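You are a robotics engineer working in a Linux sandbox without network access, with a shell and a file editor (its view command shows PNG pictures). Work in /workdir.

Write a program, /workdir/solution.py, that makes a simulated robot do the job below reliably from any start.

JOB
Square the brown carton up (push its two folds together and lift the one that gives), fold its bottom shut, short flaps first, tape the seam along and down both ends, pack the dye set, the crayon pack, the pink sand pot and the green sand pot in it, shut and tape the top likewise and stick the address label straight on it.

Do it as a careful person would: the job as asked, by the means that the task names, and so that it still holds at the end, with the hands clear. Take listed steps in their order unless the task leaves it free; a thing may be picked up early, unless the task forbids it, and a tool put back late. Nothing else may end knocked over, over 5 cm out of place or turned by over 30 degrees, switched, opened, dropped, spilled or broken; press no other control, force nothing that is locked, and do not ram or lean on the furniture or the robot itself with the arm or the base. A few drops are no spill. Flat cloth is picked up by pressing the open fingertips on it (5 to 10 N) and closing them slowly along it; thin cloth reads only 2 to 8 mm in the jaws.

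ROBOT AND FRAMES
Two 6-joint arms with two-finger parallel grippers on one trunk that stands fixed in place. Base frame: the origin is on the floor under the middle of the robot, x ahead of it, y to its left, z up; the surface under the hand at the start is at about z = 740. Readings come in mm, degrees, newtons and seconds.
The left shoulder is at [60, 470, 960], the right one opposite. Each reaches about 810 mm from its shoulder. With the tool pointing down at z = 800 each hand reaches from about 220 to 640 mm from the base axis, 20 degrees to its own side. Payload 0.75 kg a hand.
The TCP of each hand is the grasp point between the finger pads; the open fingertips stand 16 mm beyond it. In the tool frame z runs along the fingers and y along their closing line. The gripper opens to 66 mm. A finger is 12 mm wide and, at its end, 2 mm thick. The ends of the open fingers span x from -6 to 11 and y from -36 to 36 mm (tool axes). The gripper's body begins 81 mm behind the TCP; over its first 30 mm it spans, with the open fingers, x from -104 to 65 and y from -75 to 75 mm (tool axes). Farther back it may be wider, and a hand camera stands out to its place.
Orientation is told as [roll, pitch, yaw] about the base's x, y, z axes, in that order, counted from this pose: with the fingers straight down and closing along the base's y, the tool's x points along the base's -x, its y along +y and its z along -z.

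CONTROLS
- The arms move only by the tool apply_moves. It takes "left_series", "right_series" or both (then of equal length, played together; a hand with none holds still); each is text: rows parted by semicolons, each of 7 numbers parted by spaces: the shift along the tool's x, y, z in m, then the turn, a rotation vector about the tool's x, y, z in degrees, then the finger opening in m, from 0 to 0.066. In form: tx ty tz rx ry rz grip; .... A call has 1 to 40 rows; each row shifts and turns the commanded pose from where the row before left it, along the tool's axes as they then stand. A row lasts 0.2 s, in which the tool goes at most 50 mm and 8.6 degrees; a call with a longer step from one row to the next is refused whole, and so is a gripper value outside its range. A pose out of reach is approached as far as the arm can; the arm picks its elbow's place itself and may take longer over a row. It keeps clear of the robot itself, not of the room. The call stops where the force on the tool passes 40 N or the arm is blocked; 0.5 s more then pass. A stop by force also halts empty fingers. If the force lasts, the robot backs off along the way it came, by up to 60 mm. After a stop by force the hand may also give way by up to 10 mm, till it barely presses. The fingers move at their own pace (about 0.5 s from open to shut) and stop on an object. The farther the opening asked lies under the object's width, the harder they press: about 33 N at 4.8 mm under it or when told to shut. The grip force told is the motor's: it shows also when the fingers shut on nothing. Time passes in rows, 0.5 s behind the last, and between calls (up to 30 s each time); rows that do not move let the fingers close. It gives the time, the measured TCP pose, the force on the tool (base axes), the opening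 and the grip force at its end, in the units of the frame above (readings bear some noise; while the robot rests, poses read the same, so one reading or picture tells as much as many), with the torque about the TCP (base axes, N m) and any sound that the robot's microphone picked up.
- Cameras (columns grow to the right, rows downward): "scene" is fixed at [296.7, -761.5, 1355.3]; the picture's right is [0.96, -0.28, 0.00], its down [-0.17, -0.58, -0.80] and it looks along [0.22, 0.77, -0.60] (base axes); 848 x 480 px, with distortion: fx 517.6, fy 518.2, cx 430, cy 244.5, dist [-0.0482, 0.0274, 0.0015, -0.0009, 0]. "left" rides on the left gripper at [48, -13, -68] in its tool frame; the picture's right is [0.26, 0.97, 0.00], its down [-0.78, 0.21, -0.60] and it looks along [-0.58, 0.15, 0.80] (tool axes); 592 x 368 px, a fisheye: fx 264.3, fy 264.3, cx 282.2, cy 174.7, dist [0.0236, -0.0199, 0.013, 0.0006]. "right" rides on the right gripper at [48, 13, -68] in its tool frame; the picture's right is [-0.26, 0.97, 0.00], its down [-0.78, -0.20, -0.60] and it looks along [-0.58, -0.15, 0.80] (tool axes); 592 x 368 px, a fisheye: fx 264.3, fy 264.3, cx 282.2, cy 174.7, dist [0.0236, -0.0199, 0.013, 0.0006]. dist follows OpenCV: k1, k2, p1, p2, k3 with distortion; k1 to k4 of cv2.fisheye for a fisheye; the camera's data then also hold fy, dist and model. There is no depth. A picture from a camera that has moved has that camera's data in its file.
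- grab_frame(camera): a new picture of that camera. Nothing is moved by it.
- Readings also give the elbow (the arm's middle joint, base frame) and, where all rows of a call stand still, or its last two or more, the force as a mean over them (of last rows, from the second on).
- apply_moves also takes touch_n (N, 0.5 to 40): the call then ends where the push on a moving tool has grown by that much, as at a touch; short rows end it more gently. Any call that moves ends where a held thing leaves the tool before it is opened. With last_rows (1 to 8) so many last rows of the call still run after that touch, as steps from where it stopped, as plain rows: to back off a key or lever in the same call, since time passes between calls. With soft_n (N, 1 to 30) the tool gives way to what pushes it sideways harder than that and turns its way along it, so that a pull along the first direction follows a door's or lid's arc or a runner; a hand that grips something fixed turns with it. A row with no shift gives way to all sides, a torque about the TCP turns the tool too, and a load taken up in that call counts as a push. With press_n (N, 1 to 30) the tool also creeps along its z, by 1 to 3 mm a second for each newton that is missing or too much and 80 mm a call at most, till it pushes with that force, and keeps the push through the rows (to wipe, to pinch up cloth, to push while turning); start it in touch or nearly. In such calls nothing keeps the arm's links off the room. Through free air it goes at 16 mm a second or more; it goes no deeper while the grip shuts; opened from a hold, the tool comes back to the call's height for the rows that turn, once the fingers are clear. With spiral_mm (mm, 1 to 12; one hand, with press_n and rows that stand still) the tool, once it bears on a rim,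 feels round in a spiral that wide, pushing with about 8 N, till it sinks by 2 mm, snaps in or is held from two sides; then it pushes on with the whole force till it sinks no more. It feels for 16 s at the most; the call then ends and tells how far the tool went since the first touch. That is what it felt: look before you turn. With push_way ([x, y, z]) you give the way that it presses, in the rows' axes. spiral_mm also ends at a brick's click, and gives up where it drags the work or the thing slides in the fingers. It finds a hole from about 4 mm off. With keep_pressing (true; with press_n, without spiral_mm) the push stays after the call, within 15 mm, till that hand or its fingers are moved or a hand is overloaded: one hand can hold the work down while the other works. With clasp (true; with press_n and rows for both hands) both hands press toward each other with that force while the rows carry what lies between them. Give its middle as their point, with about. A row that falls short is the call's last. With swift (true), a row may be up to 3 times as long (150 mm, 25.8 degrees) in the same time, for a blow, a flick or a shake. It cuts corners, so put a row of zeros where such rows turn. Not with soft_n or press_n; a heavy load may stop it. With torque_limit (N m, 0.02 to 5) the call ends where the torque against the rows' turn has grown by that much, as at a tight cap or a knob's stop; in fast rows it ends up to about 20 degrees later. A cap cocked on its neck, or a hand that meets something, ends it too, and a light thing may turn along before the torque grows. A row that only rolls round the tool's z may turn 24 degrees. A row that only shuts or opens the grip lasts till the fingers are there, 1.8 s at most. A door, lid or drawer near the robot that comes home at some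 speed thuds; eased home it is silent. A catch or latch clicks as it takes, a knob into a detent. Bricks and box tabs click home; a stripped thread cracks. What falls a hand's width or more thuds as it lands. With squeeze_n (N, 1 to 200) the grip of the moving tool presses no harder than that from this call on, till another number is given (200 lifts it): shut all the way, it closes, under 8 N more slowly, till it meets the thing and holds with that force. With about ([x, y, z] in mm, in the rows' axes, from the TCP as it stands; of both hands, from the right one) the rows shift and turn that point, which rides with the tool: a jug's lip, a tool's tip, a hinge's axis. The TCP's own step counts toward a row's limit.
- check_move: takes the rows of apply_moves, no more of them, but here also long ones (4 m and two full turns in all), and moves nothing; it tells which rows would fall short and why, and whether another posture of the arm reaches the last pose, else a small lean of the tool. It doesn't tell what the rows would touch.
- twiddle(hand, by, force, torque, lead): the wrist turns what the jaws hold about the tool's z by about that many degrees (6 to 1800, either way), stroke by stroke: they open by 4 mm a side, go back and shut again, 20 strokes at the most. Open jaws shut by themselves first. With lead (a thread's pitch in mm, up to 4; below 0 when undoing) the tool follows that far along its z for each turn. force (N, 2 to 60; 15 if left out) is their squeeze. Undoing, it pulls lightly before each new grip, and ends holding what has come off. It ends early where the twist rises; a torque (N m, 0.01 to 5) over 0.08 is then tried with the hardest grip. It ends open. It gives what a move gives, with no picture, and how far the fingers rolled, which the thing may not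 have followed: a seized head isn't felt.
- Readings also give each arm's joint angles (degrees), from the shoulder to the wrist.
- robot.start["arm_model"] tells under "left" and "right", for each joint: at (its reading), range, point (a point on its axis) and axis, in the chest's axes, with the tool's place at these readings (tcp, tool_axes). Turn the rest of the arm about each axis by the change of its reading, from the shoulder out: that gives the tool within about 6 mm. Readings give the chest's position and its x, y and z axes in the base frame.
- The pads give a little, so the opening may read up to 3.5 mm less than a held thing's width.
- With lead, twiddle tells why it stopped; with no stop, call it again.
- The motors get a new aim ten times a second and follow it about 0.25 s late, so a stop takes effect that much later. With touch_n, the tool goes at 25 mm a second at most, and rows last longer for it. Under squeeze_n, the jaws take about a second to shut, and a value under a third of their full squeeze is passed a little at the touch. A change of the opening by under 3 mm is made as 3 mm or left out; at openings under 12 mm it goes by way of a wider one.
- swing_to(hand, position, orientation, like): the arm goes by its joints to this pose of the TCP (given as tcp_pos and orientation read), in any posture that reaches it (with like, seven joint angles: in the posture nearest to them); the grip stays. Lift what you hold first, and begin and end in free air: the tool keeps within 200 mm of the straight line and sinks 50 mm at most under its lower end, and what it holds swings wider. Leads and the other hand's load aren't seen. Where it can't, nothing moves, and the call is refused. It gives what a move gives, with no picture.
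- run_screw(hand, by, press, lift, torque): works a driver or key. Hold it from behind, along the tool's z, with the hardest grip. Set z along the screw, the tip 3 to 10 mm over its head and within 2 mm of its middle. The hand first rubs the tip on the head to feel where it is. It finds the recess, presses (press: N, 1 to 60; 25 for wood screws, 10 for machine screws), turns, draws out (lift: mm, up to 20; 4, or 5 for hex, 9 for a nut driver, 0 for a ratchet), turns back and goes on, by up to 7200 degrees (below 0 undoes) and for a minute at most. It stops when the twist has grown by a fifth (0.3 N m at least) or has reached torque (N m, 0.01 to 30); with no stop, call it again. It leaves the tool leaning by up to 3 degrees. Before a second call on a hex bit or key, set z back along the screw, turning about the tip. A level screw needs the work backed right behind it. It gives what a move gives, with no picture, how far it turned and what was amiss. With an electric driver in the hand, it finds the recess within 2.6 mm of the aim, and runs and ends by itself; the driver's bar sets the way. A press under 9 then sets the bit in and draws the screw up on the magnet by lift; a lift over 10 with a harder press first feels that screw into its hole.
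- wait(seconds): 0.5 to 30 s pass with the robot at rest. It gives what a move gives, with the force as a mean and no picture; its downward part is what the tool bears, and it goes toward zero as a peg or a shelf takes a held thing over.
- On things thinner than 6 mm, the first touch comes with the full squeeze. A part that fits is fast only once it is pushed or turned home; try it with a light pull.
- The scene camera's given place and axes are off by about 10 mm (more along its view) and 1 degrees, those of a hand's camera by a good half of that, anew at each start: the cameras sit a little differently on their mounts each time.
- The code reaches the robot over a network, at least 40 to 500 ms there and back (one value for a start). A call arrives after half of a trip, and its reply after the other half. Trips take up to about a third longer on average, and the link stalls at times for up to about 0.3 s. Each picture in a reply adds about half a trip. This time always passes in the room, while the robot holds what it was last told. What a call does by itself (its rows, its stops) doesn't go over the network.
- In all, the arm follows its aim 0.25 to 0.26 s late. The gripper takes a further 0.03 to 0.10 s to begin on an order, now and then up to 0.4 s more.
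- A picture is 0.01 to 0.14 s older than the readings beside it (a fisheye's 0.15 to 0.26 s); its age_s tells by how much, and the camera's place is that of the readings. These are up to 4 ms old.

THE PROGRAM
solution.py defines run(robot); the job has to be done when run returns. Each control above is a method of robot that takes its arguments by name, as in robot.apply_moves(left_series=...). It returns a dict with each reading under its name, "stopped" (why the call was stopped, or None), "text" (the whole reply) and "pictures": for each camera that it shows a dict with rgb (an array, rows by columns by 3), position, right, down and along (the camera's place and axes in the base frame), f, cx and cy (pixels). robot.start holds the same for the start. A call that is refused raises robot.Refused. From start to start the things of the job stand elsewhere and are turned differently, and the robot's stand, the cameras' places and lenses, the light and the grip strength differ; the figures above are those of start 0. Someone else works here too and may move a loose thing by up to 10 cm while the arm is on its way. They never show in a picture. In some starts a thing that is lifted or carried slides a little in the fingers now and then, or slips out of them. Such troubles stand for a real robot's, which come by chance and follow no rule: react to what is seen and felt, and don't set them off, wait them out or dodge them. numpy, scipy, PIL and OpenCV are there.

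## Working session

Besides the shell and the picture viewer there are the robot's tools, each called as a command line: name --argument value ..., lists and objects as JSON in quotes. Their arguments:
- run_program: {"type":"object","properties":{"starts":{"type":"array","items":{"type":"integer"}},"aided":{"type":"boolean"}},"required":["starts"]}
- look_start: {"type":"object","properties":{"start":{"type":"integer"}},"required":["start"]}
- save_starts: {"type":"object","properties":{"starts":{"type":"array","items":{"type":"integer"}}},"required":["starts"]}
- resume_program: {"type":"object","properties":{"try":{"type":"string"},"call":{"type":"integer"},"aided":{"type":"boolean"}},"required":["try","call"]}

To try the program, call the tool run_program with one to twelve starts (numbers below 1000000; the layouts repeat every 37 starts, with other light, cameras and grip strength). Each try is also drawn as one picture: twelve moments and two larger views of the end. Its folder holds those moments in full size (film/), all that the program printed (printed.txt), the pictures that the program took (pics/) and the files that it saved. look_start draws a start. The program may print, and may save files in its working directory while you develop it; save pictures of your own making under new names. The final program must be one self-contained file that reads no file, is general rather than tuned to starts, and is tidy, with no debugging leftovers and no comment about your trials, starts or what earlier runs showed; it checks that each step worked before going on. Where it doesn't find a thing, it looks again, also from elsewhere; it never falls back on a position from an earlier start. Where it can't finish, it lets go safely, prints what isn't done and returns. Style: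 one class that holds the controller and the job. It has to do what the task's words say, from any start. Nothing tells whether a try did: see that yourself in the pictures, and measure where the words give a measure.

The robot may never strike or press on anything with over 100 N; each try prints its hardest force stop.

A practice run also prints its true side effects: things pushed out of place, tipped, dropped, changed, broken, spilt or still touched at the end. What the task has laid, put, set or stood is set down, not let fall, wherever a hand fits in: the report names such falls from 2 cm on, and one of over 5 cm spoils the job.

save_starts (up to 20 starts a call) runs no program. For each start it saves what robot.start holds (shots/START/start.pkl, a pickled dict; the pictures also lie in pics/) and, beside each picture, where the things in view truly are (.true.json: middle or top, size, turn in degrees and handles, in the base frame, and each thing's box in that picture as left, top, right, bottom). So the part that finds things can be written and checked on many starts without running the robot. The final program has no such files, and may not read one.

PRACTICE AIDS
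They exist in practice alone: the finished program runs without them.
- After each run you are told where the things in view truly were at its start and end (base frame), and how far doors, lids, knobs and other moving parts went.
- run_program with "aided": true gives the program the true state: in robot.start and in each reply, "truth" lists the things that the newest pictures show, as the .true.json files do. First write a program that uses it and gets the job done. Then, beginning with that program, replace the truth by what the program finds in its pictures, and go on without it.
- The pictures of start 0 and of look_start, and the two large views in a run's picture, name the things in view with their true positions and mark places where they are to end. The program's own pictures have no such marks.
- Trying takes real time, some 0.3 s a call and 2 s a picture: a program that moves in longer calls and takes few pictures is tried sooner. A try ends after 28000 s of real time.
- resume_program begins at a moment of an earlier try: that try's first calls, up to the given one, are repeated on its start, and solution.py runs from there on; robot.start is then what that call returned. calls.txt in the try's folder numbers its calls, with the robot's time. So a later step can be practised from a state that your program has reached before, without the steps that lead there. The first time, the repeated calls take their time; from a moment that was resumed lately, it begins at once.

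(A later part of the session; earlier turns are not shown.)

```bash
cd /workdir && cat src/d_arm.py src/e_sight.py
```

```text
    # ------------------------------------------------------------------ arms

    def call(self, name, **args):
        try:
            reply = getattr(self.robot, name)(**args)
        except self.robot.Refused as refusal:
            self.halt(refusal)
        if "left_tcp_pos" in reply:
            self.reply = reply
        self.heard += str(reply.get("heard", ""))
        return reply

    def halt(self, why):
        """A stop sets the aims of both arms anew."""
        for hand in HANDS:
            self.resync(hand)
        raise RuntimeError(why)

    def read_joints(self, hand):
        return np.delete(vec(*self.reply[hand + "_joint angles"]), 2)

    def pose(self, hand):
        """Where the hand truly is, as far as the calibration knows."""
        return forward(hand, self.read_joints(hand) + self.error[hand][:6])[:2]

    def opening(self, hand):
        return self.reply[hand + "_grip_width"]

    def force(self, hand):
        return vec(*self.reply[hand + "_wrist_force"])

    def want(self, hand):
        return self.state[hand]["p"]

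    def lack(self, hand):
        return size(self.pose(hand)[0] - self.want(hand))

    def resync(self, hand):
        """After a stop the arm's aim is only roughly known: it holds the hand where it stands."""
        q = self.read_joints(hand) + self.error[hand][:6]
        self.state[hand].update(zip("pR", forward(hand, q)), q=q, push=O, way=np.zeros(6))
        self.trim[hand] = np.zeros(6)
        self.aim[hand] = self.aim_for(hand, self.state[hand])
        self.unsure.add(hand)

    def take_aim(self, hand):
        """In free air, tells the arm outright the aim that it is thought to have."""
        p, R = self.aim[hand]
        angles = Rotation.from_matrix(R * vec(-1, 1, -1)).as_euler("xyz", degrees=True)
        self.call("swing_to", hand=hand, position=p.tolist(), orientation=angles.tolist(), like=self.reply[hand + "_joint angles"])
        self.unsure.discard(hand)

    def solve(self, hand, p, R, near=None, bend=0):
        """Joint angles within the limits for a pose, nearest to near; bend picks the wrist's side. None if there are none."""
        near = self.state[hand]["q"] if near is None else near
        found = [q for q in inverse(hand, p, R) if spare(q) > 0 and q[4] * bend >= 0]
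        return min(found, key=lambda q: np.abs(q - near)[3:].sum(), default=None)

    def follow(self, hand, p, R, near):
        """Joint angles for a pose that the arm comes to smoothly from near."""
        found = [near + wrap(q - near) for q in inverse(hand, p, R)]
        return min(found, key=lambda q: np.abs(q - near)[3:].sum(), default=None)

    def line(self, hand, a, b, rows):
        """Joint angles along the straight way from state a to state b; the wrist rolls the way that its limits allow."""
        D = a["R"].T @ b["R"]
        axis = np.cross(Z, D[:, 2])
        swing = unit(axis) * np.degrees(np.arctan2(size(axis), D[2, 2])) if size(axis) > 1e-8 else O
        short = turn_of(turn(-swing) @ D)[2]
        for roll in (short, short - np.copysign(360, short))[:1 + (abs(short) > 60)]:
            path = [a["q"]]
            for t in np.arange(1, rows + 1) / rows:
                q = self.follow(hand, a["p"] + (b["p"] - a["p"]) * t, a["R"] @ turn(swing * t) @ turn(roll * t * Z), path[-1])
                if q is None or spare(q) < -2:
                    break
                path.append(q)
            else:
                return path
        return self.arc(hand, a, b, rows, 0)

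    def steady(self, path):
        """Whether the wrist keeps away from its straight posture, where its joints would whirl."""
        return min(abs(q[4]) for q in path) > 10

    def arc(self, hand, a, b, rows, bend):
        """Joint angles along a way on which the working point goes straight and the wrist turns evenly, but not while straight."""
        q = self.solve(hand, b["p"], b["R"], a["q"], bend)
        if q is None:
            raise RuntimeError(f"the {hand} hand can't reach {np.round(b['p'])}")
        path, lever = np.linspace(a["q"], q, rows + 1), self.lever[hand]
        if a["q"][4] * q[4] < 0:
            pace = np.cumsum(np.clip(abs(path[1:, 4] + path[:-1, 4]) / 24 - .5, .05, 1))
            path[1:, 3::2] = path[0, 3::2] + np.outer(pace / pace[-1], (q - path[0])[3::2])
        for q, point in zip(path[1:-1], np.linspace(a["p"] + a["R"] @ lever, b["p"] + b["R"] @ lever, rows + 1)[1:]):
            for _ in range(6):
                p, R = forward(hand, q)[:2]
                J = jacobian(hand, q, lever)[:3, :3]
                q[:3] += np.linalg.solve(J.T @ J + np.eye(3), J.T @ (point - p - R @ lever))
                q[2] = max(q[2], min(a["q"][2], path[-1][2], BENT))
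        return list(path)

    def plan(self, paths, step=35., spin=7., fly=None):
        """The states of the hands row by row. With fly (the wrist's bend, or 0) the arms go by their joints."""
        paths = {h: [p] if isinstance(p, dict) else p for h, p in paths.items()}
        states = {h: [self.state[h]] for h in paths}
        for i in range(max(map(len, paths.values()))):
            ends = {h: (states[h][-1], {**states[h][-1], **(p[i] if i < len(p) else {})}) for h, p in paths.items()}

            straight = {h: fly is None and self.steady(self.line(h, *ends[h], 8)) for h in paths}

            def route(h, n):
                return self.line(h, *ends[h], n) if straight[h] else self.arc(h, *ends[h], n, fly or 0)

            rows = 1
            for h, (a, b) in ends.items():
                qs = route(h, 8)
                poses = [forward(h, q)[:2] for q in qs]
                rows = max(rows, size(b["push"] - a["push"]) / 5, np.abs(np.diff(qs, axis=0)).max() * 8 / (2 * spin),
                           *(8 * max(size(p1 - p0) / step, size(turn_of(R0.T @ R1)) / spin)
                             for (p0, R0), (p1, R1) in zip(poses, poses[1:])))
            rows = int(np.ceil(rows - 1e-3))
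            for h, (a, b) in ends.items():
                for k, q in enumerate(route(h, rows)[1:], 1):
                    last = states[h][-1]
                    states[h].append(dict(zip("pR", forward(h, q)), q=q, grip=b["grip"],
                                          push=a["push"] + (b["push"] - a["push"]) * k / rows,
                                          way=np.clip(last["way"] + (q - last["q"]) / .12, -1, 1)))
        return {h: s[1:] for h, s in states.items()}

    def aim_for(self, hand, state):
        """The aim that brings the soft, offset joints to a state and makes the hand push as it says."""
        load = jacobian(hand, state["q"], -130 * Z)[2]
        q = state["q"] - self.error[hand][:6] + self.trim[hand] + SAG * load + state["way"] * FRICTION * vec(1, abs(load[1]), 1, 1, 1, 1)
        if state["push"].any():
            torque = np.degrees(jacobian(hand, state["q"], self.lever[hand])[:3].T @ state["push"])
            q = q + np.degrees(torque / 1000 / STIFFNESS)
        p, R = forward(hand, q)[:2]
        return p - TIP * R[:, 2], R

    def move(self, left=None, right=None, step=35., spin=7., fly=None, hold=0, tries=3):
        """Takes the hands through their waypoints. A stop on the way is an error; a flight that goes astray is planned anew."""
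        states = self.plan({h: p for h, p in zip(HANDS, (left, right)) if p is not None}, step, spin, fly)
        rows, last = [], dict(self.aim)
        for now in zip(*(s + s[-1:] * hold for s in states.values())):
            now = dict(zip(states, now))
            aims = {h: self.aim_for(h, s) for h, s in now.items()}
            steps = {h: (p - last[h][0], turn_of(last[h][1].T @ R)) for h, (p, R) in aims.items()}
            parts = 1 + int(max(max(size(d) / 49, size(r) / 8.4) for d, r in steps.values()))
            for t in np.arange(1, parts + 1) / parts:
                rows.append({h: (last[h][0] + d * t, last[h][1] @ turn(r * t), now[h]) for h, (d, r) in steps.items()})
            last.update(aims)
        for first in range(0, len(rows), 40):
            series = {}
            for h in states:
                text = []
                for p, R, self.state[h] in (row[h] for row in rows[first:first + 40]):
                    p0, R0 = self.aim[h]
                    numbers = (*R0.T @ (p - p0) / 1000, *turn_of(R0.T @ R), self.state[h]["grip"] / 1000)
                    text.append(" ".join(f"{v:.6f}" for v in numbers))
                    self.aim[h] = p, R
                series[h + "_series"] = ";".join(text)
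            reply = self.call("apply_moves", **series)
            short = [k for k in reply if "out of reach" in k]
            if short and not reply["stopped"] and fly is not None and tries > 1:
                for h in states:
                    self.resync(h)
                    self.take_aim(h)
                return self.move(left, right, step, spin, fly, hold, tries - 1)
            if reply["stopped"] or short:
                self.halt(reply["stopped"] or short[0])
        for h in states:
            self.state[h]["q"] = self.follow(h, self.want(h), self.state[h]["R"], self.read_joints(h))

    def go(self, hand, *path, **options):
        self.move(**{hand: list(path)}, **options)

    def ease_off(self, hand):
        """Lifts fingertips that bear on the table just clear of it."""
        for _ in range(3):
            if self.force(hand)[2] > 12:
                self.go(hand, goal(self.want(hand) + 2.5 * Z))

    def set_down(self, hand, p):
        """Lowers what a hand holds to p; if it has slid in the fingers, it may land a little sooner."""
        try:
            self.go(hand, goal(p, push=O), step=7, hold=1)
        except RuntimeError as trouble:
            self.check(size(self.want(hand) - p) < 35, trouble)

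    def wait_for(self, done, seconds):
        for _ in range(int(seconds / 1.5)):
            if done():
                break
            self.call("wait", seconds=1.2)
        return done()

    def settle(self, *hands, tolerance=1.5):
        """Takes up what the hands, in free air, still lack of their places."""
        weight = vec(1, 1, 1, 3, 3, 3)
        for _ in range(3):
            off = [h for h in hands if self.lack(h) > tolerance]
            if not off:
                break
            for h in off:
                (p, R), state = self.pose(h), self.state[h]
                J = jacobian(h, state["q"]) * weight[:, None]
                lack = np.linalg.solve(J.T @ J + np.eye(6), J.T @ (np.r_[state["p"] - p, turn_of(state["R"] @ R.T)] * weight))
                big = np.abs(lack) > .08
                self.trim[h] = np.clip(self.trim[h] + lack * big, -1.5, 1.5)
                state["way"] = np.where(big, np.sign(lack), state["way"])
            self.move(**{h: goal() for h in off}, hold=1)
            tolerance += .7

    def reaches(self, hand, p, R, bend=0):
        """Whether the hand gets to a pose with its elbow still bent and its wrist off the robot's deck."""
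        q = self.solve(hand, p, R, bend=bend)
        if q is None or q[2] < BENT:
            return False
        wrist = forward(hand, q)[3]
        return gap(p + BODY @ R.T, [DECK]) > 18 and (wrist[0] > 215 or wrist[2] > 885)

    def ease(self, hand, obstacles, *poses):
        """How well a hand gets to some poses, by its room and by its joints' reserve; below 0 if it hardly does."""
        if not all(self.reaches(hand, g["p"], g["R"], 1) for g in poses):
            return -99
        joints = [self.solve(hand, g["p"], g["R"], bend=1) for g in poses]
        room = min(gap(g["p"] + np.vstack([fingers(g["grip"]), BODY, WRIST]) @ g["R"].T, obstacles) for g in poses)
        reserve = min(min(q[2] - BENT, spare(q) - 3, q[4] - 14, 25) for q in joints)
        unwinds = np.ptp(joints, axis=0).max() > 220
        return min(room - 4, 12) + reserve / 5 - 50 * (room < 4) - 14 * (reserve < 0) - 30 * unwinds

    def fly(self, left=None, right=None, over=None, bend=1, **options):
        """Takes hands far through free air: up to the height over, across, and down to their goals."""
        goals = {h: g for h, g in zip(HANDS, (left, right)) if g is not None}
        path = {h: [g] for h, g in goals.items()}
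        if over:
            for h, g in goals.items():
                self.trim[h] = np.zeros(6)
                path[h] = [self.raised(h, self.state[h], over), self.raised(h, g, over, bend), g]
            self.move(**{h: goal(p[0]["p"], p[0]["R"], push=O) for h, p in path.items()}, fly=0)
            path = {h: p[1:] for h, p in path.items()}
            for h in goals:
                if h in self.unsure or self.lack(h) > 12:
                    self.take_aim(h)
        self.move(**path, fly=bend, **options)

    def raised(self, hand, pose, height, bend=0):
        """A pose lifted to a height; it is drawn toward the shoulder and turned upright as far as the arm needs."""
        R = pose["R"]
        for _ in range(8):
            p = vec(*pose["p"][:2], max(pose["p"][2], height))
            wrist = p - (200 + TIP) * R[:, 2] - MIRROR[hand] * SHOULDER
            excess = size(wrist[:2]) - np.sqrt(597 ** 2 - wrist[2] ** 2)
            if excess > 0 and p[2] > pose["p"][2]:
                p[:2] -= unit(wrist[:2]) * excess
            if self.solve(hand, p, R, bend=bend) is not None:
                break
            R = turn(turn_of(self.rest(hand)["R"] @ R.T) / 6) @ R
        return goal(p, R, pose.get("grip"), pose.get("push"))

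    # ------------------------------------------------------------------ cameras

    def look(self, hand):
        """Takes a picture with a resting hand's camera."""
        picture = self.call("grab_frame", camera=hand)["pictures"][hand]
        q = self.read_joints(hand)
        p, R = forward(hand, q)[:2]
        axes = np.column_stack([picture[k] for k in ("right", "down", "along")])
        return dict(picture, hand=hand, q=q, opening=self.opening(hand), mount=(R.T @ (picture["position"] - p), R.T @ axes))

    def camera(self, view):
        """The calibrated place and axes of the camera that took a picture."""
        error = self.error[view["hand"]]
        p, R = forward(view["hand"], view["q"] + error[:6] + view.get("play", 0))[:2]
        return p + R @ (view["mount"][0] + error[6:9]), R @ turn(error[9:]) @ view["mount"][1]

    def facing(self, hand, p, target, side):
        """A waypoint at p, or as near as the hand gets, from which its camera, on the side with that bearing, sees target."""
        for _ in range(20):
            R = frame(target - p, heading(side)) @ turn(18 * Y)
            if self.reaches(hand, p, R, 1):
                break
            p = p + .12 * (self.rest(hand)["p"] - p) * (1, 1, 0)
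        return goal(p, R, 66)

    def rest(self, hand):
        return goal(MIRROR[hand] * vec(400, -330, 1000), lean(X, 5), 66)

    def survey(self):
        """Circles both hands over the table and photographs it from many postures."""
        views = []
        for k, side in enumerate((50, -30, 20, -70, -10, 40, -55, 70)):
            out = vec(70 * cos(45 * k), 140 * sin(45 * k), 90 * (k % 2))
            self.fly(self.facing("left", vec(360, 200, 945) + out, vec(450, 110 + out[1] / 2, TABLE), 180 + side),
                     self.facing("right", vec(360, -300, 945) + out, vec(450, -280 + out[1] / 2, TABLE), 180 - side),
                     over=None if k else 1000, hold=2)
            views += map(self.look, HANDS)
        return views

    def matches(self, views):
        """The sight lines, in the cameras' axes, of the spots that two pictures have in common, and those pictures' numbers."""
        sift, spots, found = cv2.SIFT_create(1200, contrastThreshold=.02), [], []
        for view in views:
            grey = cv2.cvtColor(view["rgb"], cv2.COLOR_RGB2GRAY)
            lit = cv2.blur(grey, (9, 9)) > .4 * np.percentile(grey, 75)
            points, marks = sift.detectAndCompute(grey, cv2.erode(np.uint8(lit), np.ones((5, 5))))
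            lines = sight_lines(view, vec(*[k.pt for k in points]) - .25)
            origin, axes = self.camera(view)
            spots.append((origin, lines, lines @ axes.T, np.sqrt(marks / marks.sum(1, keepdims=True))))
        for i, (origin_i, own_i, lines_i, marks_i) in enumerate(spots):
            for j, (origin_j, own_j, lines_j, marks_j) in enumerate(spots[:i]):
                base = unit(origin_j - origin_i)
                possible = (abs(unit(np.cross(lines_i, base)) @ lines_j.T) < .2) & ((lines_i @ base)[:, None] > lines_j @ base - .1)
                unlike = np.sqrt(np.maximum(2 - 2 * possible * (marks_i @ marks_j.T), 0))
                best, (first, second) = unlike.argmin(1), np.partition(unlike, 1, axis=1)[:, :2].T
                good = (first < np.minimum(.72 * second, .45)) & (unlike.argmin(0)[best] == np.arange(len(best)))
                found.append((own_i[good], own_j[best[good]], np.tile([i, j], (good.sum(), 1))))
        return [np.vstack(column) for column in zip(*found)]

    def calibrate(self, views):
        """Finds the joints' offsets and the cameras' mounts with which the pictures' sight lines meet, those of the table on it."""
        def misses(a, b, base):
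            """By how many pixels two sight lines miss each other, and how high over the first camera they come nearest."""
            na, nb, across = np.cross(base, a), np.cross(base, b), np.cross(a, b)
            return np.stack([views[0]["f"] * (na * b).sum(1) / np.sqrt((na ** 2 + nb ** 2).sum(1)),
                             a[:, 2] * (nb * across).sum(1) / ((across ** 2).sum(1) + 1e-6)])

        own_a, own_b, pairs = self.matches(views)
        n, e = len(views), 1e-4
        x, effect = np.zeros(24 + 6 * n), np.zeros((6 * n, 24 + 6 * n))
        prior = 1 / np.r_[[1.5, 1, 1, 2.5, 2.5, 2.5, 5, 5, 5, .5, .5, .5] * 2, [.08] * 6 * n] ** 2
        for i, view in enumerate(views):
            rows, k = slice(6 * i, 6 * i + 6), 12 * HANDS.index(view["hand"])
            effect[rows, k:k + 6] = effect[rows, 24 + 6 * i:30 + 6 * i] = jacobian(view["hand"], view["q"], view["mount"][0])
            effect[rows, k + 6:k + 12] = np.kron(np.eye(2), forward(view["hand"], view["q"])[1])
        cells = np.repeat(np.arange(2 * len(pairs)), 12), np.tile((6 * pairs[:, :, None] + np.arange(6)).ravel(), 2)
        for scale in (20, 15, 10, 7, 5, 4, 3, 2, 1.5, 1, 1, 1, 1, 1, 1):
            origins, axes = (np.array(v)[pairs] for v in zip(*map(self.camera, views)))
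            a, b = np.einsum("nij,nj->ni", axes[:, 0], own_a), np.einsum("nij,nj->ni", axes[:, 1], own_b)
            base = origins[:, 1] - origins[:, 0]
            off = misses(a, b, base)
            shift, turn_a, turn_b = (np.stack([(misses(*nudged(e * d)) - off) / e for d in np.eye(3)], -1) for nudged in (
                lambda d: (a, b, base + d), lambda d: (a @ turn(d).T, b, base), lambda d: (a, b @ turn(d).T, base)))
            off[1] += origins[:, 0, 2] - TABLE
            weight = np.tile(1 / (1 + (off[0] / scale) ** 2) / scale, (2, 1))
            weight[1] *= (scale < 3) * (abs(off[1]) < 5) * (abs((a * b).sum(1)) < .98) / (1 + (off[1] / 2 / scale) ** 2)
            slopes = np.dstack([vec(O, Z)[:, None] - shift, turn_a, shift, turn_b]) * weight[..., None]
            J = sparse.csr_matrix((slopes.ravel(), cells), (off.size, 6 * n))
            x -= np.linalg.solve(effect.T @ (J.T @ J @ effect) + np.diag(prior), effect.T @ (J.T @ (weight * off).ravel()) + prior * x)
            self.error = dict(zip(HANDS, x[:24].reshape(2, 12).copy()))
            for view, play in zip(views, x[24:].reshape(n, 6).copy()):
                view["play"] = play
        for hand in HANDS:
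            self.resync(hand)
        self.check(np.mean(abs(off[0]) < 1.5) > .5, "the pictures of the table don't agree")
```

```bash
cd /workdir && cat src/f_find.py src/g_carton.py
```

```text
    # ------------------------------------------------------------------ finding things

    def balance(self, views):
        """Takes the table's grey as the measure of each camera's colours."""
        for hand in HANDS:
            seen = np.vstack([self.sample(v, v["rgb"], floor_grid(TABLE)[30:75, 40:220]).reshape(-1, 3) for v in views if v["hand"] == hand])
            top = seen.max(1)
            self.grey[hand] = np.median(seen[(top > .6 * np.percentile(top, 75)) & (np.ptp(seen, axis=1) < .22 * top)], axis=0)

    def sample(self, view, image, points):
        origin, axes = self.camera(view)
        return cv2.remap(image, np.float32(pixels(view, (points - origin) @ axes)), None, cv2.INTER_LINEAR)

    def evidence(self, view, colour):
        """A picture of 1 where it shows the colour, of -1 where it shows another, and of 0 where it tells nothing."""
        rgb = cv2.GaussianBlur(np.float32(view["rgb"] / self.grey[view["hand"]]), (3, 3), .7)
        hue, strength, light = cv2.split(cv2.cvtColor(rgb, cv2.COLOR_RGB2HSV))

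        def shows(name):
            return np.any([((hue - h0) % 360 <= h1 - h0) & (s0 <= strength) & (strength <= s1) & (v0 <= light) & (light <= v1)
                           for h0, h1, s0, s1, v0, v1 in COLOURS[name]], axis=0)

        own = cv2.morphologyEx(np.uint8(shows(colour)), cv2.MORPH_CLOSE, np.ones((3, 3)))
        enclosed = cv2.drawContours(0 * own, cv2.findContours(own, cv2.RETR_EXTERNAL, cv2.CHAIN_APPROX_SIMPLE)[0], -1, 1, cv2.FILLED)
        silent = enclosed | shows("dark") | shows("white") & (colour != LOOKS["tape gun"][0])
        return np.float32(np.where(own, 1, np.where(silent, 0, -1)))

    def plan_view(self, views, colour, height):
        """What the pictures tell of a colour at each place over the table."""
        layers = np.array([self.sample(v, self.evidence(v, colour), floor_grid(height)) for v in views])
        return layers.sum(0) / (abs(layers).sum(0) + .5)

    def fit(self, views, colour, shape, guess, steps, rounds=3):
        """Varies the numbers of a shape, a list of convex parts, till its outline covers the colour best in all pictures.

        Gives the numbers, the share (from -1 to 1) by which the pictures agree inside that outline, and the sum of that.
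        """
        points, sights = np.vstack(shape(*guess)), []
        middle, radius = (points.min(0) + points.max(0)) / 2, size(np.ptp(points, axis=0)) / 2 + 30
        for view in views:
            origin, axes = self.camera(view)
            axes, half = frame(middle - origin, axes[:, 0]), np.tan(np.arcsin(min(radius / size(middle - origin), .88)))
            lines = np.stack(np.broadcast_arrays(*np.meshgrid(*[np.linspace(-half, half, 201)] * 2), 1), -1)
            sights.append((origin, axes, half, self.sample(view, self.evidence(view, colour), origin + lines @ axes.T)))

        def covered(numbers):
            parts, inside = shape(*numbers), []
            for origin, axes, half, seen in sights:
                mask = np.zeros((201, 201), np.uint8)
                for part in parts:
                    P = (part - origin) @ axes
                    cv2.fillConvexPoly(mask, cv2.convexHull(np.int32(1600 * (P[:, :2] / np.maximum(P[:, 2:], 5) / half + 1))), 1, shift=4)
                inside.append(seen[mask > 0])
            return np.concatenate(inside)

        best, score = vec(*guess), covered(guess).sum()
        moves = np.diag(steps)[np.nonzero(steps)]
        for scale in (4, 2, 1, .5, .25):
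            for _ in range(12):
                before = score
                for move in np.vstack([moves, -moves]) * scale:
                    tried = covered(best + move).sum()
                    if tried > score:
                        best, score = best + move, tried
                if score == before:
                    break
        if rounds > 1 and abs(np.vstack(shape(*best)) - points).max() > 20:
            return self.fit(views, colour, shape, best, steps, rounds - 1)
        inside = covered(best)
        return best, score / (abs(inside).sum() + .1 * len(inside) / len(views) + 1), score

    def locate(self, views, name, within=np.inf):
        """Searches for a thing, anywhere and however it lies, or near where it was. Notes and gives it as a block, or gives None."""
        colour, height, lies = LOOKS[name]
        seen, places, found = self.plan_view(views, colour, TABLE + height), floor_grid(TABLE).reshape(-1, 3), []
        was, gun, yaws = self.things.get(name, block(O, 0, O)), name == "tape gun", range(0, 360, 10)
        near = np.linalg.norm(places - was["p"], axis=1) < within
        if gun:
            near &= (places[:, 0] > self.edges[0] + 15) & (places[:, 1] < -100)
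        if name not in GOODS and within < np.inf:
            lies, yaws = {FLAT: lies[FLAT]}, was["yaw"] + np.arange(-40, 41, 10)
        for lie, parts in lies.items():
            def shape(x, y, yaw):
                return [vec(x, y, TABLE) + part @ turn(yaw * Z).T for part in parts]

            tries = []
            for yaw in yaws:
                mask = np.zeros((101, 101), np.float32)
                for part in shape(0, 0, yaw):
                    cv2.fillConvexPoly(mask, cv2.convexHull(np.int32(part[:, 1::-1] / CELL + 50.5)), 1)
                mask = 1.7 * mask - .7 * cv2.dilate(mask, np.ones((7, 7)))
                match = cv2.filter2D(seen, -1, mask, borderType=cv2.BORDER_CONSTANT).ravel()[near]
                tries.append((match.max(), *places[near][match.argmax(), :2], yaw))
            numbers, share, score = self.fit(views, colour, shape, max(tries)[1:], (2, 2, 0 if "pot" in name else 2))
            found.append((score * abs(share), share, *numbers, lie))
        _, share, x, y, yaw, lie = max(found)
        if share < (.3 if gun else .15):
            return None
        yaw = wrap(yaw) if gun else wrap(yaw + 60, 180) - 60 if name == "flat carton" else wrap(yaw + 90, 180) - 90
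        self.things[name] = block(vec(x, y, TABLE), yaw, SIZES[name], lie=lie)
        return self.things[name]

    def search(self, hand, name):
        """Looks for a thing from high over the hand's half of the table, and from other places if that doesn't show it."""
        views, m = [], MIRROR[hand]
        for stands in (((440, -560, 160), (250, -430, 180), (440, -300, 200), (400, -150, 220)),
                       ((300, -620, 200), (520, -440, 220), (280, -250, 150))):
            for x, y, side in stands:
                self.fly(**{hand: self.facing(hand, m * vec(330, y, 1050), m * vec(x, y, TABLE), m[1] * side)}, over=1040, hold=2)
                views.append(self.look(hand))
            if self.locate(views, name):
                return self.things[name]
        raise RuntimeError(f"the {name} isn't to be seen")

    def hover(self, hand, name, pose, over):
        """Takes a hand to its waypoint pose(thing) over a thing and finds that anew. Gives it, or None if it has been moved."""
        before = pose(self.things[name])
        self.fly(**{**{h: self.rest(h) for h in HANDS if not self.state[h]["push"].any()}, hand: before}, over=over, hold=2)
        thing = self.locate([self.look(hand)], name, 130)
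        if not thing:
            self.search(hand, name)
        elif size(pose(thing)["p"] - before["p"]) < 14 and size(turn_of(pose(thing)["R"].T @ before["R"])) < 10:
            return thing
        return None

    def look_at(self, centre, aside=-50, hands=HANDS):
        """Pictures of a place on the carton from its ends."""
        self.fly(**{h: self.facing(h, centre + vec(aside, -190, 170) * MIRROR[h], centre, 225 * MIRROR[h][1]) for h in hands},
                 over=centre[2] + 130, hold=2)
        return list(map(self.look, hands))

    def find_carton(self, form, angle=0, hands=HANDS):
        """Corrects the carton's place. Gives the angle of its walls or of its long flaps."""
        def shape(x, y, yaw, angle):
            return [vec(x, y, TABLE) + part @ turn(yaw * Z).T for part in carton_parts(form, angle)]

        points, views = np.vstack(shape(*self.middle[:2], self.yaw, angle)), []
        for aside in (-50, 20):
            views += self.look_at(vec(*points.mean(0)[:2], points[:, 2].max() - 70), aside, hands)
            (x, y, yaw, angle), share, _ = self.fit(views, "brown", shape, (*self.middle[:2], self.yaw, angle), (2, 2, 1, 2))
            if share > .7 and len(views) > 1:
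                break
        self.check(share > .6, "the carton isn't where and as it should be")
        self.set_carton(vec(x, y), yaw)
        return angle

    def table_edges(self, views):
        """The x of the table's front edge and the y of its left edge."""
        seen, grid = self.plan_view(views, "grey", TABLE), floor_grid(TABLE)
        front = np.cumsum(np.percentile(seen[:40, 60:226], 85, axis=1)).argmin()
        left = 200 + np.cumsum(np.percentile(seen[front + 4:front + 50], 70, axis=0)[200:]).argmax()
        return grid[front, left, :2]

    # ------------------------------------------------------------------ the carton

    def set_carton(self, middle, yaw):
        self.middle, self.yaw = vec(*middle[:2], 0), yaw
        self.a, self.f = heading(yaw), heading(yaw + 90)

    def spot(self, u, v, z):
        return self.middle + u * self.a + v * self.f + z * Z

    def away(self, hand):
        return self.a if hand == "left" else -self.a

    def slide(self, hands, on):
        """Presses the fingertips on a thing and slides it; on(hand, t, lift) is a hand's waypoint at the share t of the way."""
        def pressed(hand, t, lift, push):
            return {**on(hand, t, lift), "push": -push * Z}

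        self.fly(*[on(h, 0, 60) if h in hands else self.rest(h) for h in HANDS], over=950)
        self.move(**{h: [on(h, 0, 12), pressed(h, 0, 0, 3), pressed(h, 0, 0, 7)] for h in hands}, step=8, hold=1)
        lift = {h: max(self.force(h)[2] - 19, 0) / 4 for h in hands}
        self.move(**{h: [pressed(h, t, lift[h], 7) for t in np.linspace(0, 1, 5)] for h in hands}, step=10, spin=3, hold=2)
        self.move(**{h: [pressed(h, 1, 15, 0), on(h, 1, 80)] for h in hands}, step=15)

    def drag(self, flat, place):
        """Slides the flat carton toward a place, with both hands if they reach it."""
        def on(hand, t, lift):
            swing, k = by * (t - .5), 1 if hand == "right" else -1
            p = flat["p"] + t * (place["p"] - flat["p"]) + k * spread * heading(swing - 90) + (10 + lift) * Z
            return goal(p, lean(heading(swing + 55 * k), 20), 66)

        hands, by = HANDS, np.clip(place["yaw"] - flat["yaw"], -45, 45)
        spread = 97 / max(abs(cos(flat["yaw"] + by / 2)), .65)
        if not all(self.reaches("left", g["p"], g["R"]) for g in (on("left", t, 0) for t in (0, .5, 1))):
            hands, spread = HANDS[1:], 0
        self.slide(hands, on)
        self.set_carton(place["p"] - 75 * heading(flat["yaw"] + by), flat["yaw"] + by)

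    def square_up(self):
        """Pushes the folds together, lifts the right one and holds the walls up till their creases have set, unless it slips."""
        a, near, far = self.a, self.spot(-110, 0, TABLE), self.spot(260, 0, TABLE)
        self.fly(goal(near - 10 * a + 55 * Z, lean(a, 30), 66), goal(far + 12 * a + 55 * Z, lean(-a, 42), 66), over=880)
        for _ in range(3):
            self.move(goal(near - 8 * a + 16 * Z), goal(far + 10 * a + 18 * Z), step=12)
            self.settle(*HANDS, tolerance=2.5)
            self.move(goal(near - 7 * a + Z), goal(far + 9 * a + 2 * Z), step=4)
            heights = vec(*(self.pose(h)[0][2] for h in HANDS))
            on_top = heights > TABLE + vec(9, 11)
            if not any(on_top):
                break
            near, far = near - 7 * on_top[0] * a, far + 7 * on_top[1] * a
        near[2], far[2] = heights
        self.check(not any(on_top), "the fingers aren't on the table beside the folds")
        self.state["right"]["way"] = np.zeros(6)
        self.move([goal(near - 4 * a, push=-10 * Z), goal(push=8 * a - 10 * Z), goal(push=14 * a - 10 * Z)],
                  [goal(far, push=-2 * Z), goal(push=-10 * a - 2 * Z), goal(push=-20 * a - 2 * Z)], step=4)

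        def fold(angle, **more):
            return goal(far + 150 * ((cos(angle) - 1) * a + sin(angle) * Z) - 3 * a - 7 * Z, **more)

        self.go("right", fold(12, push=-20 * a), step=4)
        if self.lack("right") < 22:
            self.move([goal(push=12 * a - 10 * Z), goal(push=8 * a - 8 * Z)], [fold(20, push=-13 * a), fold(30, push=-8 * a)], step=8)
            self.move(goal(push=6 * a - 3 * Z), [fold(40, push=-6 * a - 2 * Z), fold(50, push=-5 * a - 2 * Z)], step=10)
        if self.lack("right") < 15:
            self.go("left", goal(near + 2 * a + 11 * Z, lean(a, 52), push=4 * a), spin=4)
            self.move(goal(near - 6 * a + 11 * Z), [fold(t) for t in np.linspace(58, 95, 5)], step=12)
            self.call("wait", seconds=10)
            self.go("right", *[fold(t, push=O) for t in np.linspace(87, 30, 6)], goal(fold(30)["p"] + 30 * a), step=15)
        self.move([goal(near - 20 * a + 40 * Z, push=O), goal(near - 50 * a + 200 * Z, lean(a, 30))],
                  [goal(push=O), goal(fold(30)["p"] + 50 * a + 150 * Z)])

    def stand_up(self, slant, middle, yaw):
        """Takes the open carton by its back bottom flap and stands it, bottom up, with its back wall where that will stay."""
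        a, f, height = self.a, self.f, 5 + 150 * sin(slant)
        edge = self.spot(150 * cos(slant) - 50, -124, TABLE + height)

        def pitched(deg, swing=0):
            return turn(swing * Z) @ frame(cos(deg) * f - sin(deg) * Z, a) @ turn(-18 * Y)

        first = next((deg for deg in (35, 42) if self.reaches("right", edge, pitched(deg))), 49)
        self.fly(right=goal(edge + 7 * f + 80 * Z, pitched(first), 66), over=edge[2] + 110)
        self.go("right", goal(edge + 7 * f + 14 * Z), goal(edge + 28 * f), step=14)
        start = edge + 34 * f + (first - 9) * Z
        self.go("right", goal(start, grip=0), step=8, hold=2)
        self.check(1 < self.opening("right") < 8, "the flap of the open carton isn't in the fingers")
        swing = yaw - self.yaw
        self.set_carton(middle, yaw)
        end, path = self.spot(-50, WIDE - 2, 0), []
        for t in np.linspace(.13, 1, 6):
            tip = 90 * t ** .7
            p = start + (end - start) * t
            p[2] = TABLE + 222 * sin(tip) + (start[2] - TABLE) * cos(tip) + 4
            path.append(goal(p, pitched(first + (90 - first) * t, swing * t)))
        self.go("right", *path, goal(end + 972 * Z), step=15, spin=4, hold=2)
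        self.go("right", goal(grip=66), hold=2)
        self.go("right", goal(self.spot(10, WIDE - 2, 1018), lean(-self.a, 38)))

    def pinch(self, hand, u, v, rim, tilt, grip=50):
        """Holds a standing long flap, leaning to the hand's own side."""
        p = self.spot(u, v * (WIDE - 2), rim + 45)
        for R in (turn(roll * self.a) @ lean(self.away(hand), tilt + more) for roll in (0, 10, 20) for more in (0, 5, 10, 15)):
            above = p - 60 * R[:, 2] / -R[2, 2]
            if self.reaches(hand, p, R) and self.reaches(hand, above, R):
                break
        self.fly(**{hand: goal(above, R, grip)}, over=rim + 105)
        self.go(hand, goal(p), step=20)
        self.go(hand, goal(grip=0), hold=1)
        self.check(1 < self.opening(hand) < 8, "a long flap isn't in the fingers")

    def unpinch(self, hand):
        self.go(hand, goal(grip=40, push=O), hold=1)
        ahead = self.state[hand]["R"][:, 2]
        self.go(hand, goal(self.want(hand) + 55 * ahead / ahead[2]))

    def carry(self, middle, yaw):
        """Slides the carton, which the right hand holds by a flap, to another place, and sets that flap upright."""
        swing, held = turn((yaw - self.yaw) * Z), self.want("right") - self.middle
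        self.set_carton(middle, yaw)
        x, _, z = (swing @ self.state["right"]["R"]).T @ (np.eye(3) - np.outer(self.f, self.f))
        self.go("right", goal(middle + swing @ held, frame(z, x)), step=10, spin=3)

    def on_flap(self, end, rim, angle, along=44, off=5, push=0, v=30):
        """A waypoint off the outside of the short flap at the left (-1) or right end, folded by an angle."""
        outside = cos(angle) * end * self.a + sin(angle) * Z
        p = self.spot(end * (110 - along * sin(angle)), v, rim - 7 + along * cos(angle))
        return goal(p + off * outside, push=-push * outside)

    def strain(self):
        """By how much the hands lack their places relative to each other."""
        return size(self.pose("left")[0] - self.want("left") - self.pose("right")[0] + self.want("right"))

    def lock_square(self, shift):
        """Carries the slanting walls against two fingers, which square them, and folds the first flap between the long ones."""
        def on(*numbers):
            return self.on_flap(-1, rim, *numbers, v=17)

        rim, a, angles = RIM["bottom"], heading(SEAM), (0, 20, 40, 60, 80, 102)
        self.pinch("right", 20, 1, rim, 30, 32)
        self.carry(self.station + shift * a, SEAM)
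        self.set_carton(self.station, SEAM)
        self.fly(goal(on(0, 105, 36)["p"], lean(a, 50), 36), over=rim + 105)
        self.go("left", on(0, 60, 30), step=20)
        self.move(on(0, 60, 10, 2), goal(self.want("right") - shift * a, push=-3 * a), step=8)
        for push in (4, 6, 8):
            self.move([on(t, 60 - t / 9, 3, push * (1 - t / 200)) for t in angles], [goal(push=-push * cos(t / 1.5) * a) for t in angles], step=7)
            self.call("wait", seconds=4)
            folded = self.pose("left")[0][2] - self.want("left")[2] < 17
            self.move([on(55, 54, 12), on(10, 110) if folded else on(0, 62, 15)], goal(push=O), step=20)
            if folded:
                self.slant = 88
                return
        raise RuntimeError("the walls don't come square")

    def fold_short(self, hand, rim):
        """Folds the short flap on the hand's side well past level and holds it there till its crease has set."""
        end = -1 if hand == "left" else 1
        R = lean(self.f, 10)
        self.fly(**{hand: goal(self.on_flap(end, rim, 0, 105, 36)["p"], R, 0)}, over=rim + 105)
        self.go(hand, self.on_flap(end, rim, 0, 58, 36), step=20)
        self.go(hand, *[self.on_flap(end, rim, t, max(44, 58 - t / 7), push=t / 30) for t in (0, 25, 55, 85, 115, 140, 158)], step=8)
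        self.call("wait", seconds=9)
        self.check(self.lack(hand) < 24, "a short flap doesn't fold")
        self.go(hand, self.on_flap(end, rim, 130), self.on_flap(end, rim, 100), self.on_flap(end, rim, 60, 50, 15),
                self.on_flap(end, rim, 20, 110), step=20)

    def fold_long(self, rim):
        """Folds both long flaps near their middles, each against the other hand's hold, till their creases have set."""
        def sweep(*stations):
            self.move([goal(push=-18 * Z - .8 * n * f) for _, _, n in stations],
                      [goal(front + d * f + z * Z, push=n * f - max(5 - n, 0) * Z) for d, z, n in stations], step=8)

        a, f = self.a, self.f
        back, front, held = self.spot(-36, 77, rim - 2), self.spot(32, -77, rim - 2), not self.creased
        if held:
            self.pinch("right", 29, -1, rim, 38)
            self.go("right", goal(push=2 * f - 6 * Z))
        self.fly(goal(back + 35 * f + 105 * Z, lean(a, 48), 0), over=rim + 105)
        self.go("left", goal(back + 32 * f + 55 * Z), step=20)
        self.go("left", *[goal(back - d * f + z * Z, push=-n * f - (5 - n) * Z)
                          for d, z, n in ((0, 54, 3), (22, 50, 5), (38, 36, 3), (45, 18, 1), (46, 3, 0))], step=8)
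        self.check(self.wait_for(lambda: self.lack("left") < 20, 9), "the back flap doesn't fold")
        self.creased = True
        self.go("left", goal(back - 43 * f + 2 * Z, lean(a, 24)), goal(push=-18 * Z))
        if held:
            self.unpinch("right")
        else:
            self.fly(right=goal(front - 35 * f + 98 * Z, lean(-a, 43)), over=rim + 105)
        self.go("right", goal(front - 35 * f + 98 * Z, grip=0), goal(front - 30 * f + 58 * Z), step=20)
        sweep((0, 58, 3), (25, 55, 5), (42, 44, 4))
        for push in (7, 10):
            if self.strain() > 16:
                sweep((44, 46, push), (46, 40, push))
                self.call("wait", seconds=2)
        sweep((53, 26, 2), (51, 3, 0))
        self.go("right", goal(push=-10 * Z))
        self.call("wait", seconds=6)
        self.check(self.lack("right") < 20 and self.strain() < 26, "the front flap doesn't fold")
        self.go("right", goal(self.want("right") + 60 * Z, push=O), goal(self.spot(100, -130, rim + 150)))
        self.go("left", goal(self.want("left") + 65 * Z, push=O), step=15)

    def hold_shut(self, rim):
        """Presses both long flaps down with the left hand's open fingers, one on each side of the seam."""
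        p = self.spot(-80, 0, rim)
        self.fly(goal(p + 68 * Z, lean(self.a, 24), 66), over=rim + 60)
        self.settle("left")
        self.go("left", goal(p + 2 * Z, push=-8 * Z), goal(push=-16 * Z), step=10)
        self.check(abs(self.pose("left")[0][2] - rim) < 12, "the long flaps aren't down")

    def fold_shorts(self, rim):
        self.pinch("left", -70, 1, rim, 45)
        if self.opening("right") < 8:
            self.unpinch("right")
        self.fold_short("right", rim)
        self.pinch("right", 62, 1, rim, 38)
        self.unpinch("left")
        self.fold_short("left", rim)
        self.unpinch("right")

    def shut(self, side):
        """Folds one side of the carton shut, short flaps first."""
        def shorts():
            if side == "bottom":
                self.lock_square(120)
            self.fold_shorts(RIM[side])

        self.persist(shorts, 5, self.find_standing if side == "bottom" else lambda: self.find_carton("open"))
        self.creased = False
        self.persist(lambda: self.fold_long(RIM[side]), 3, lambda: self.find_carton(side, 65))
```

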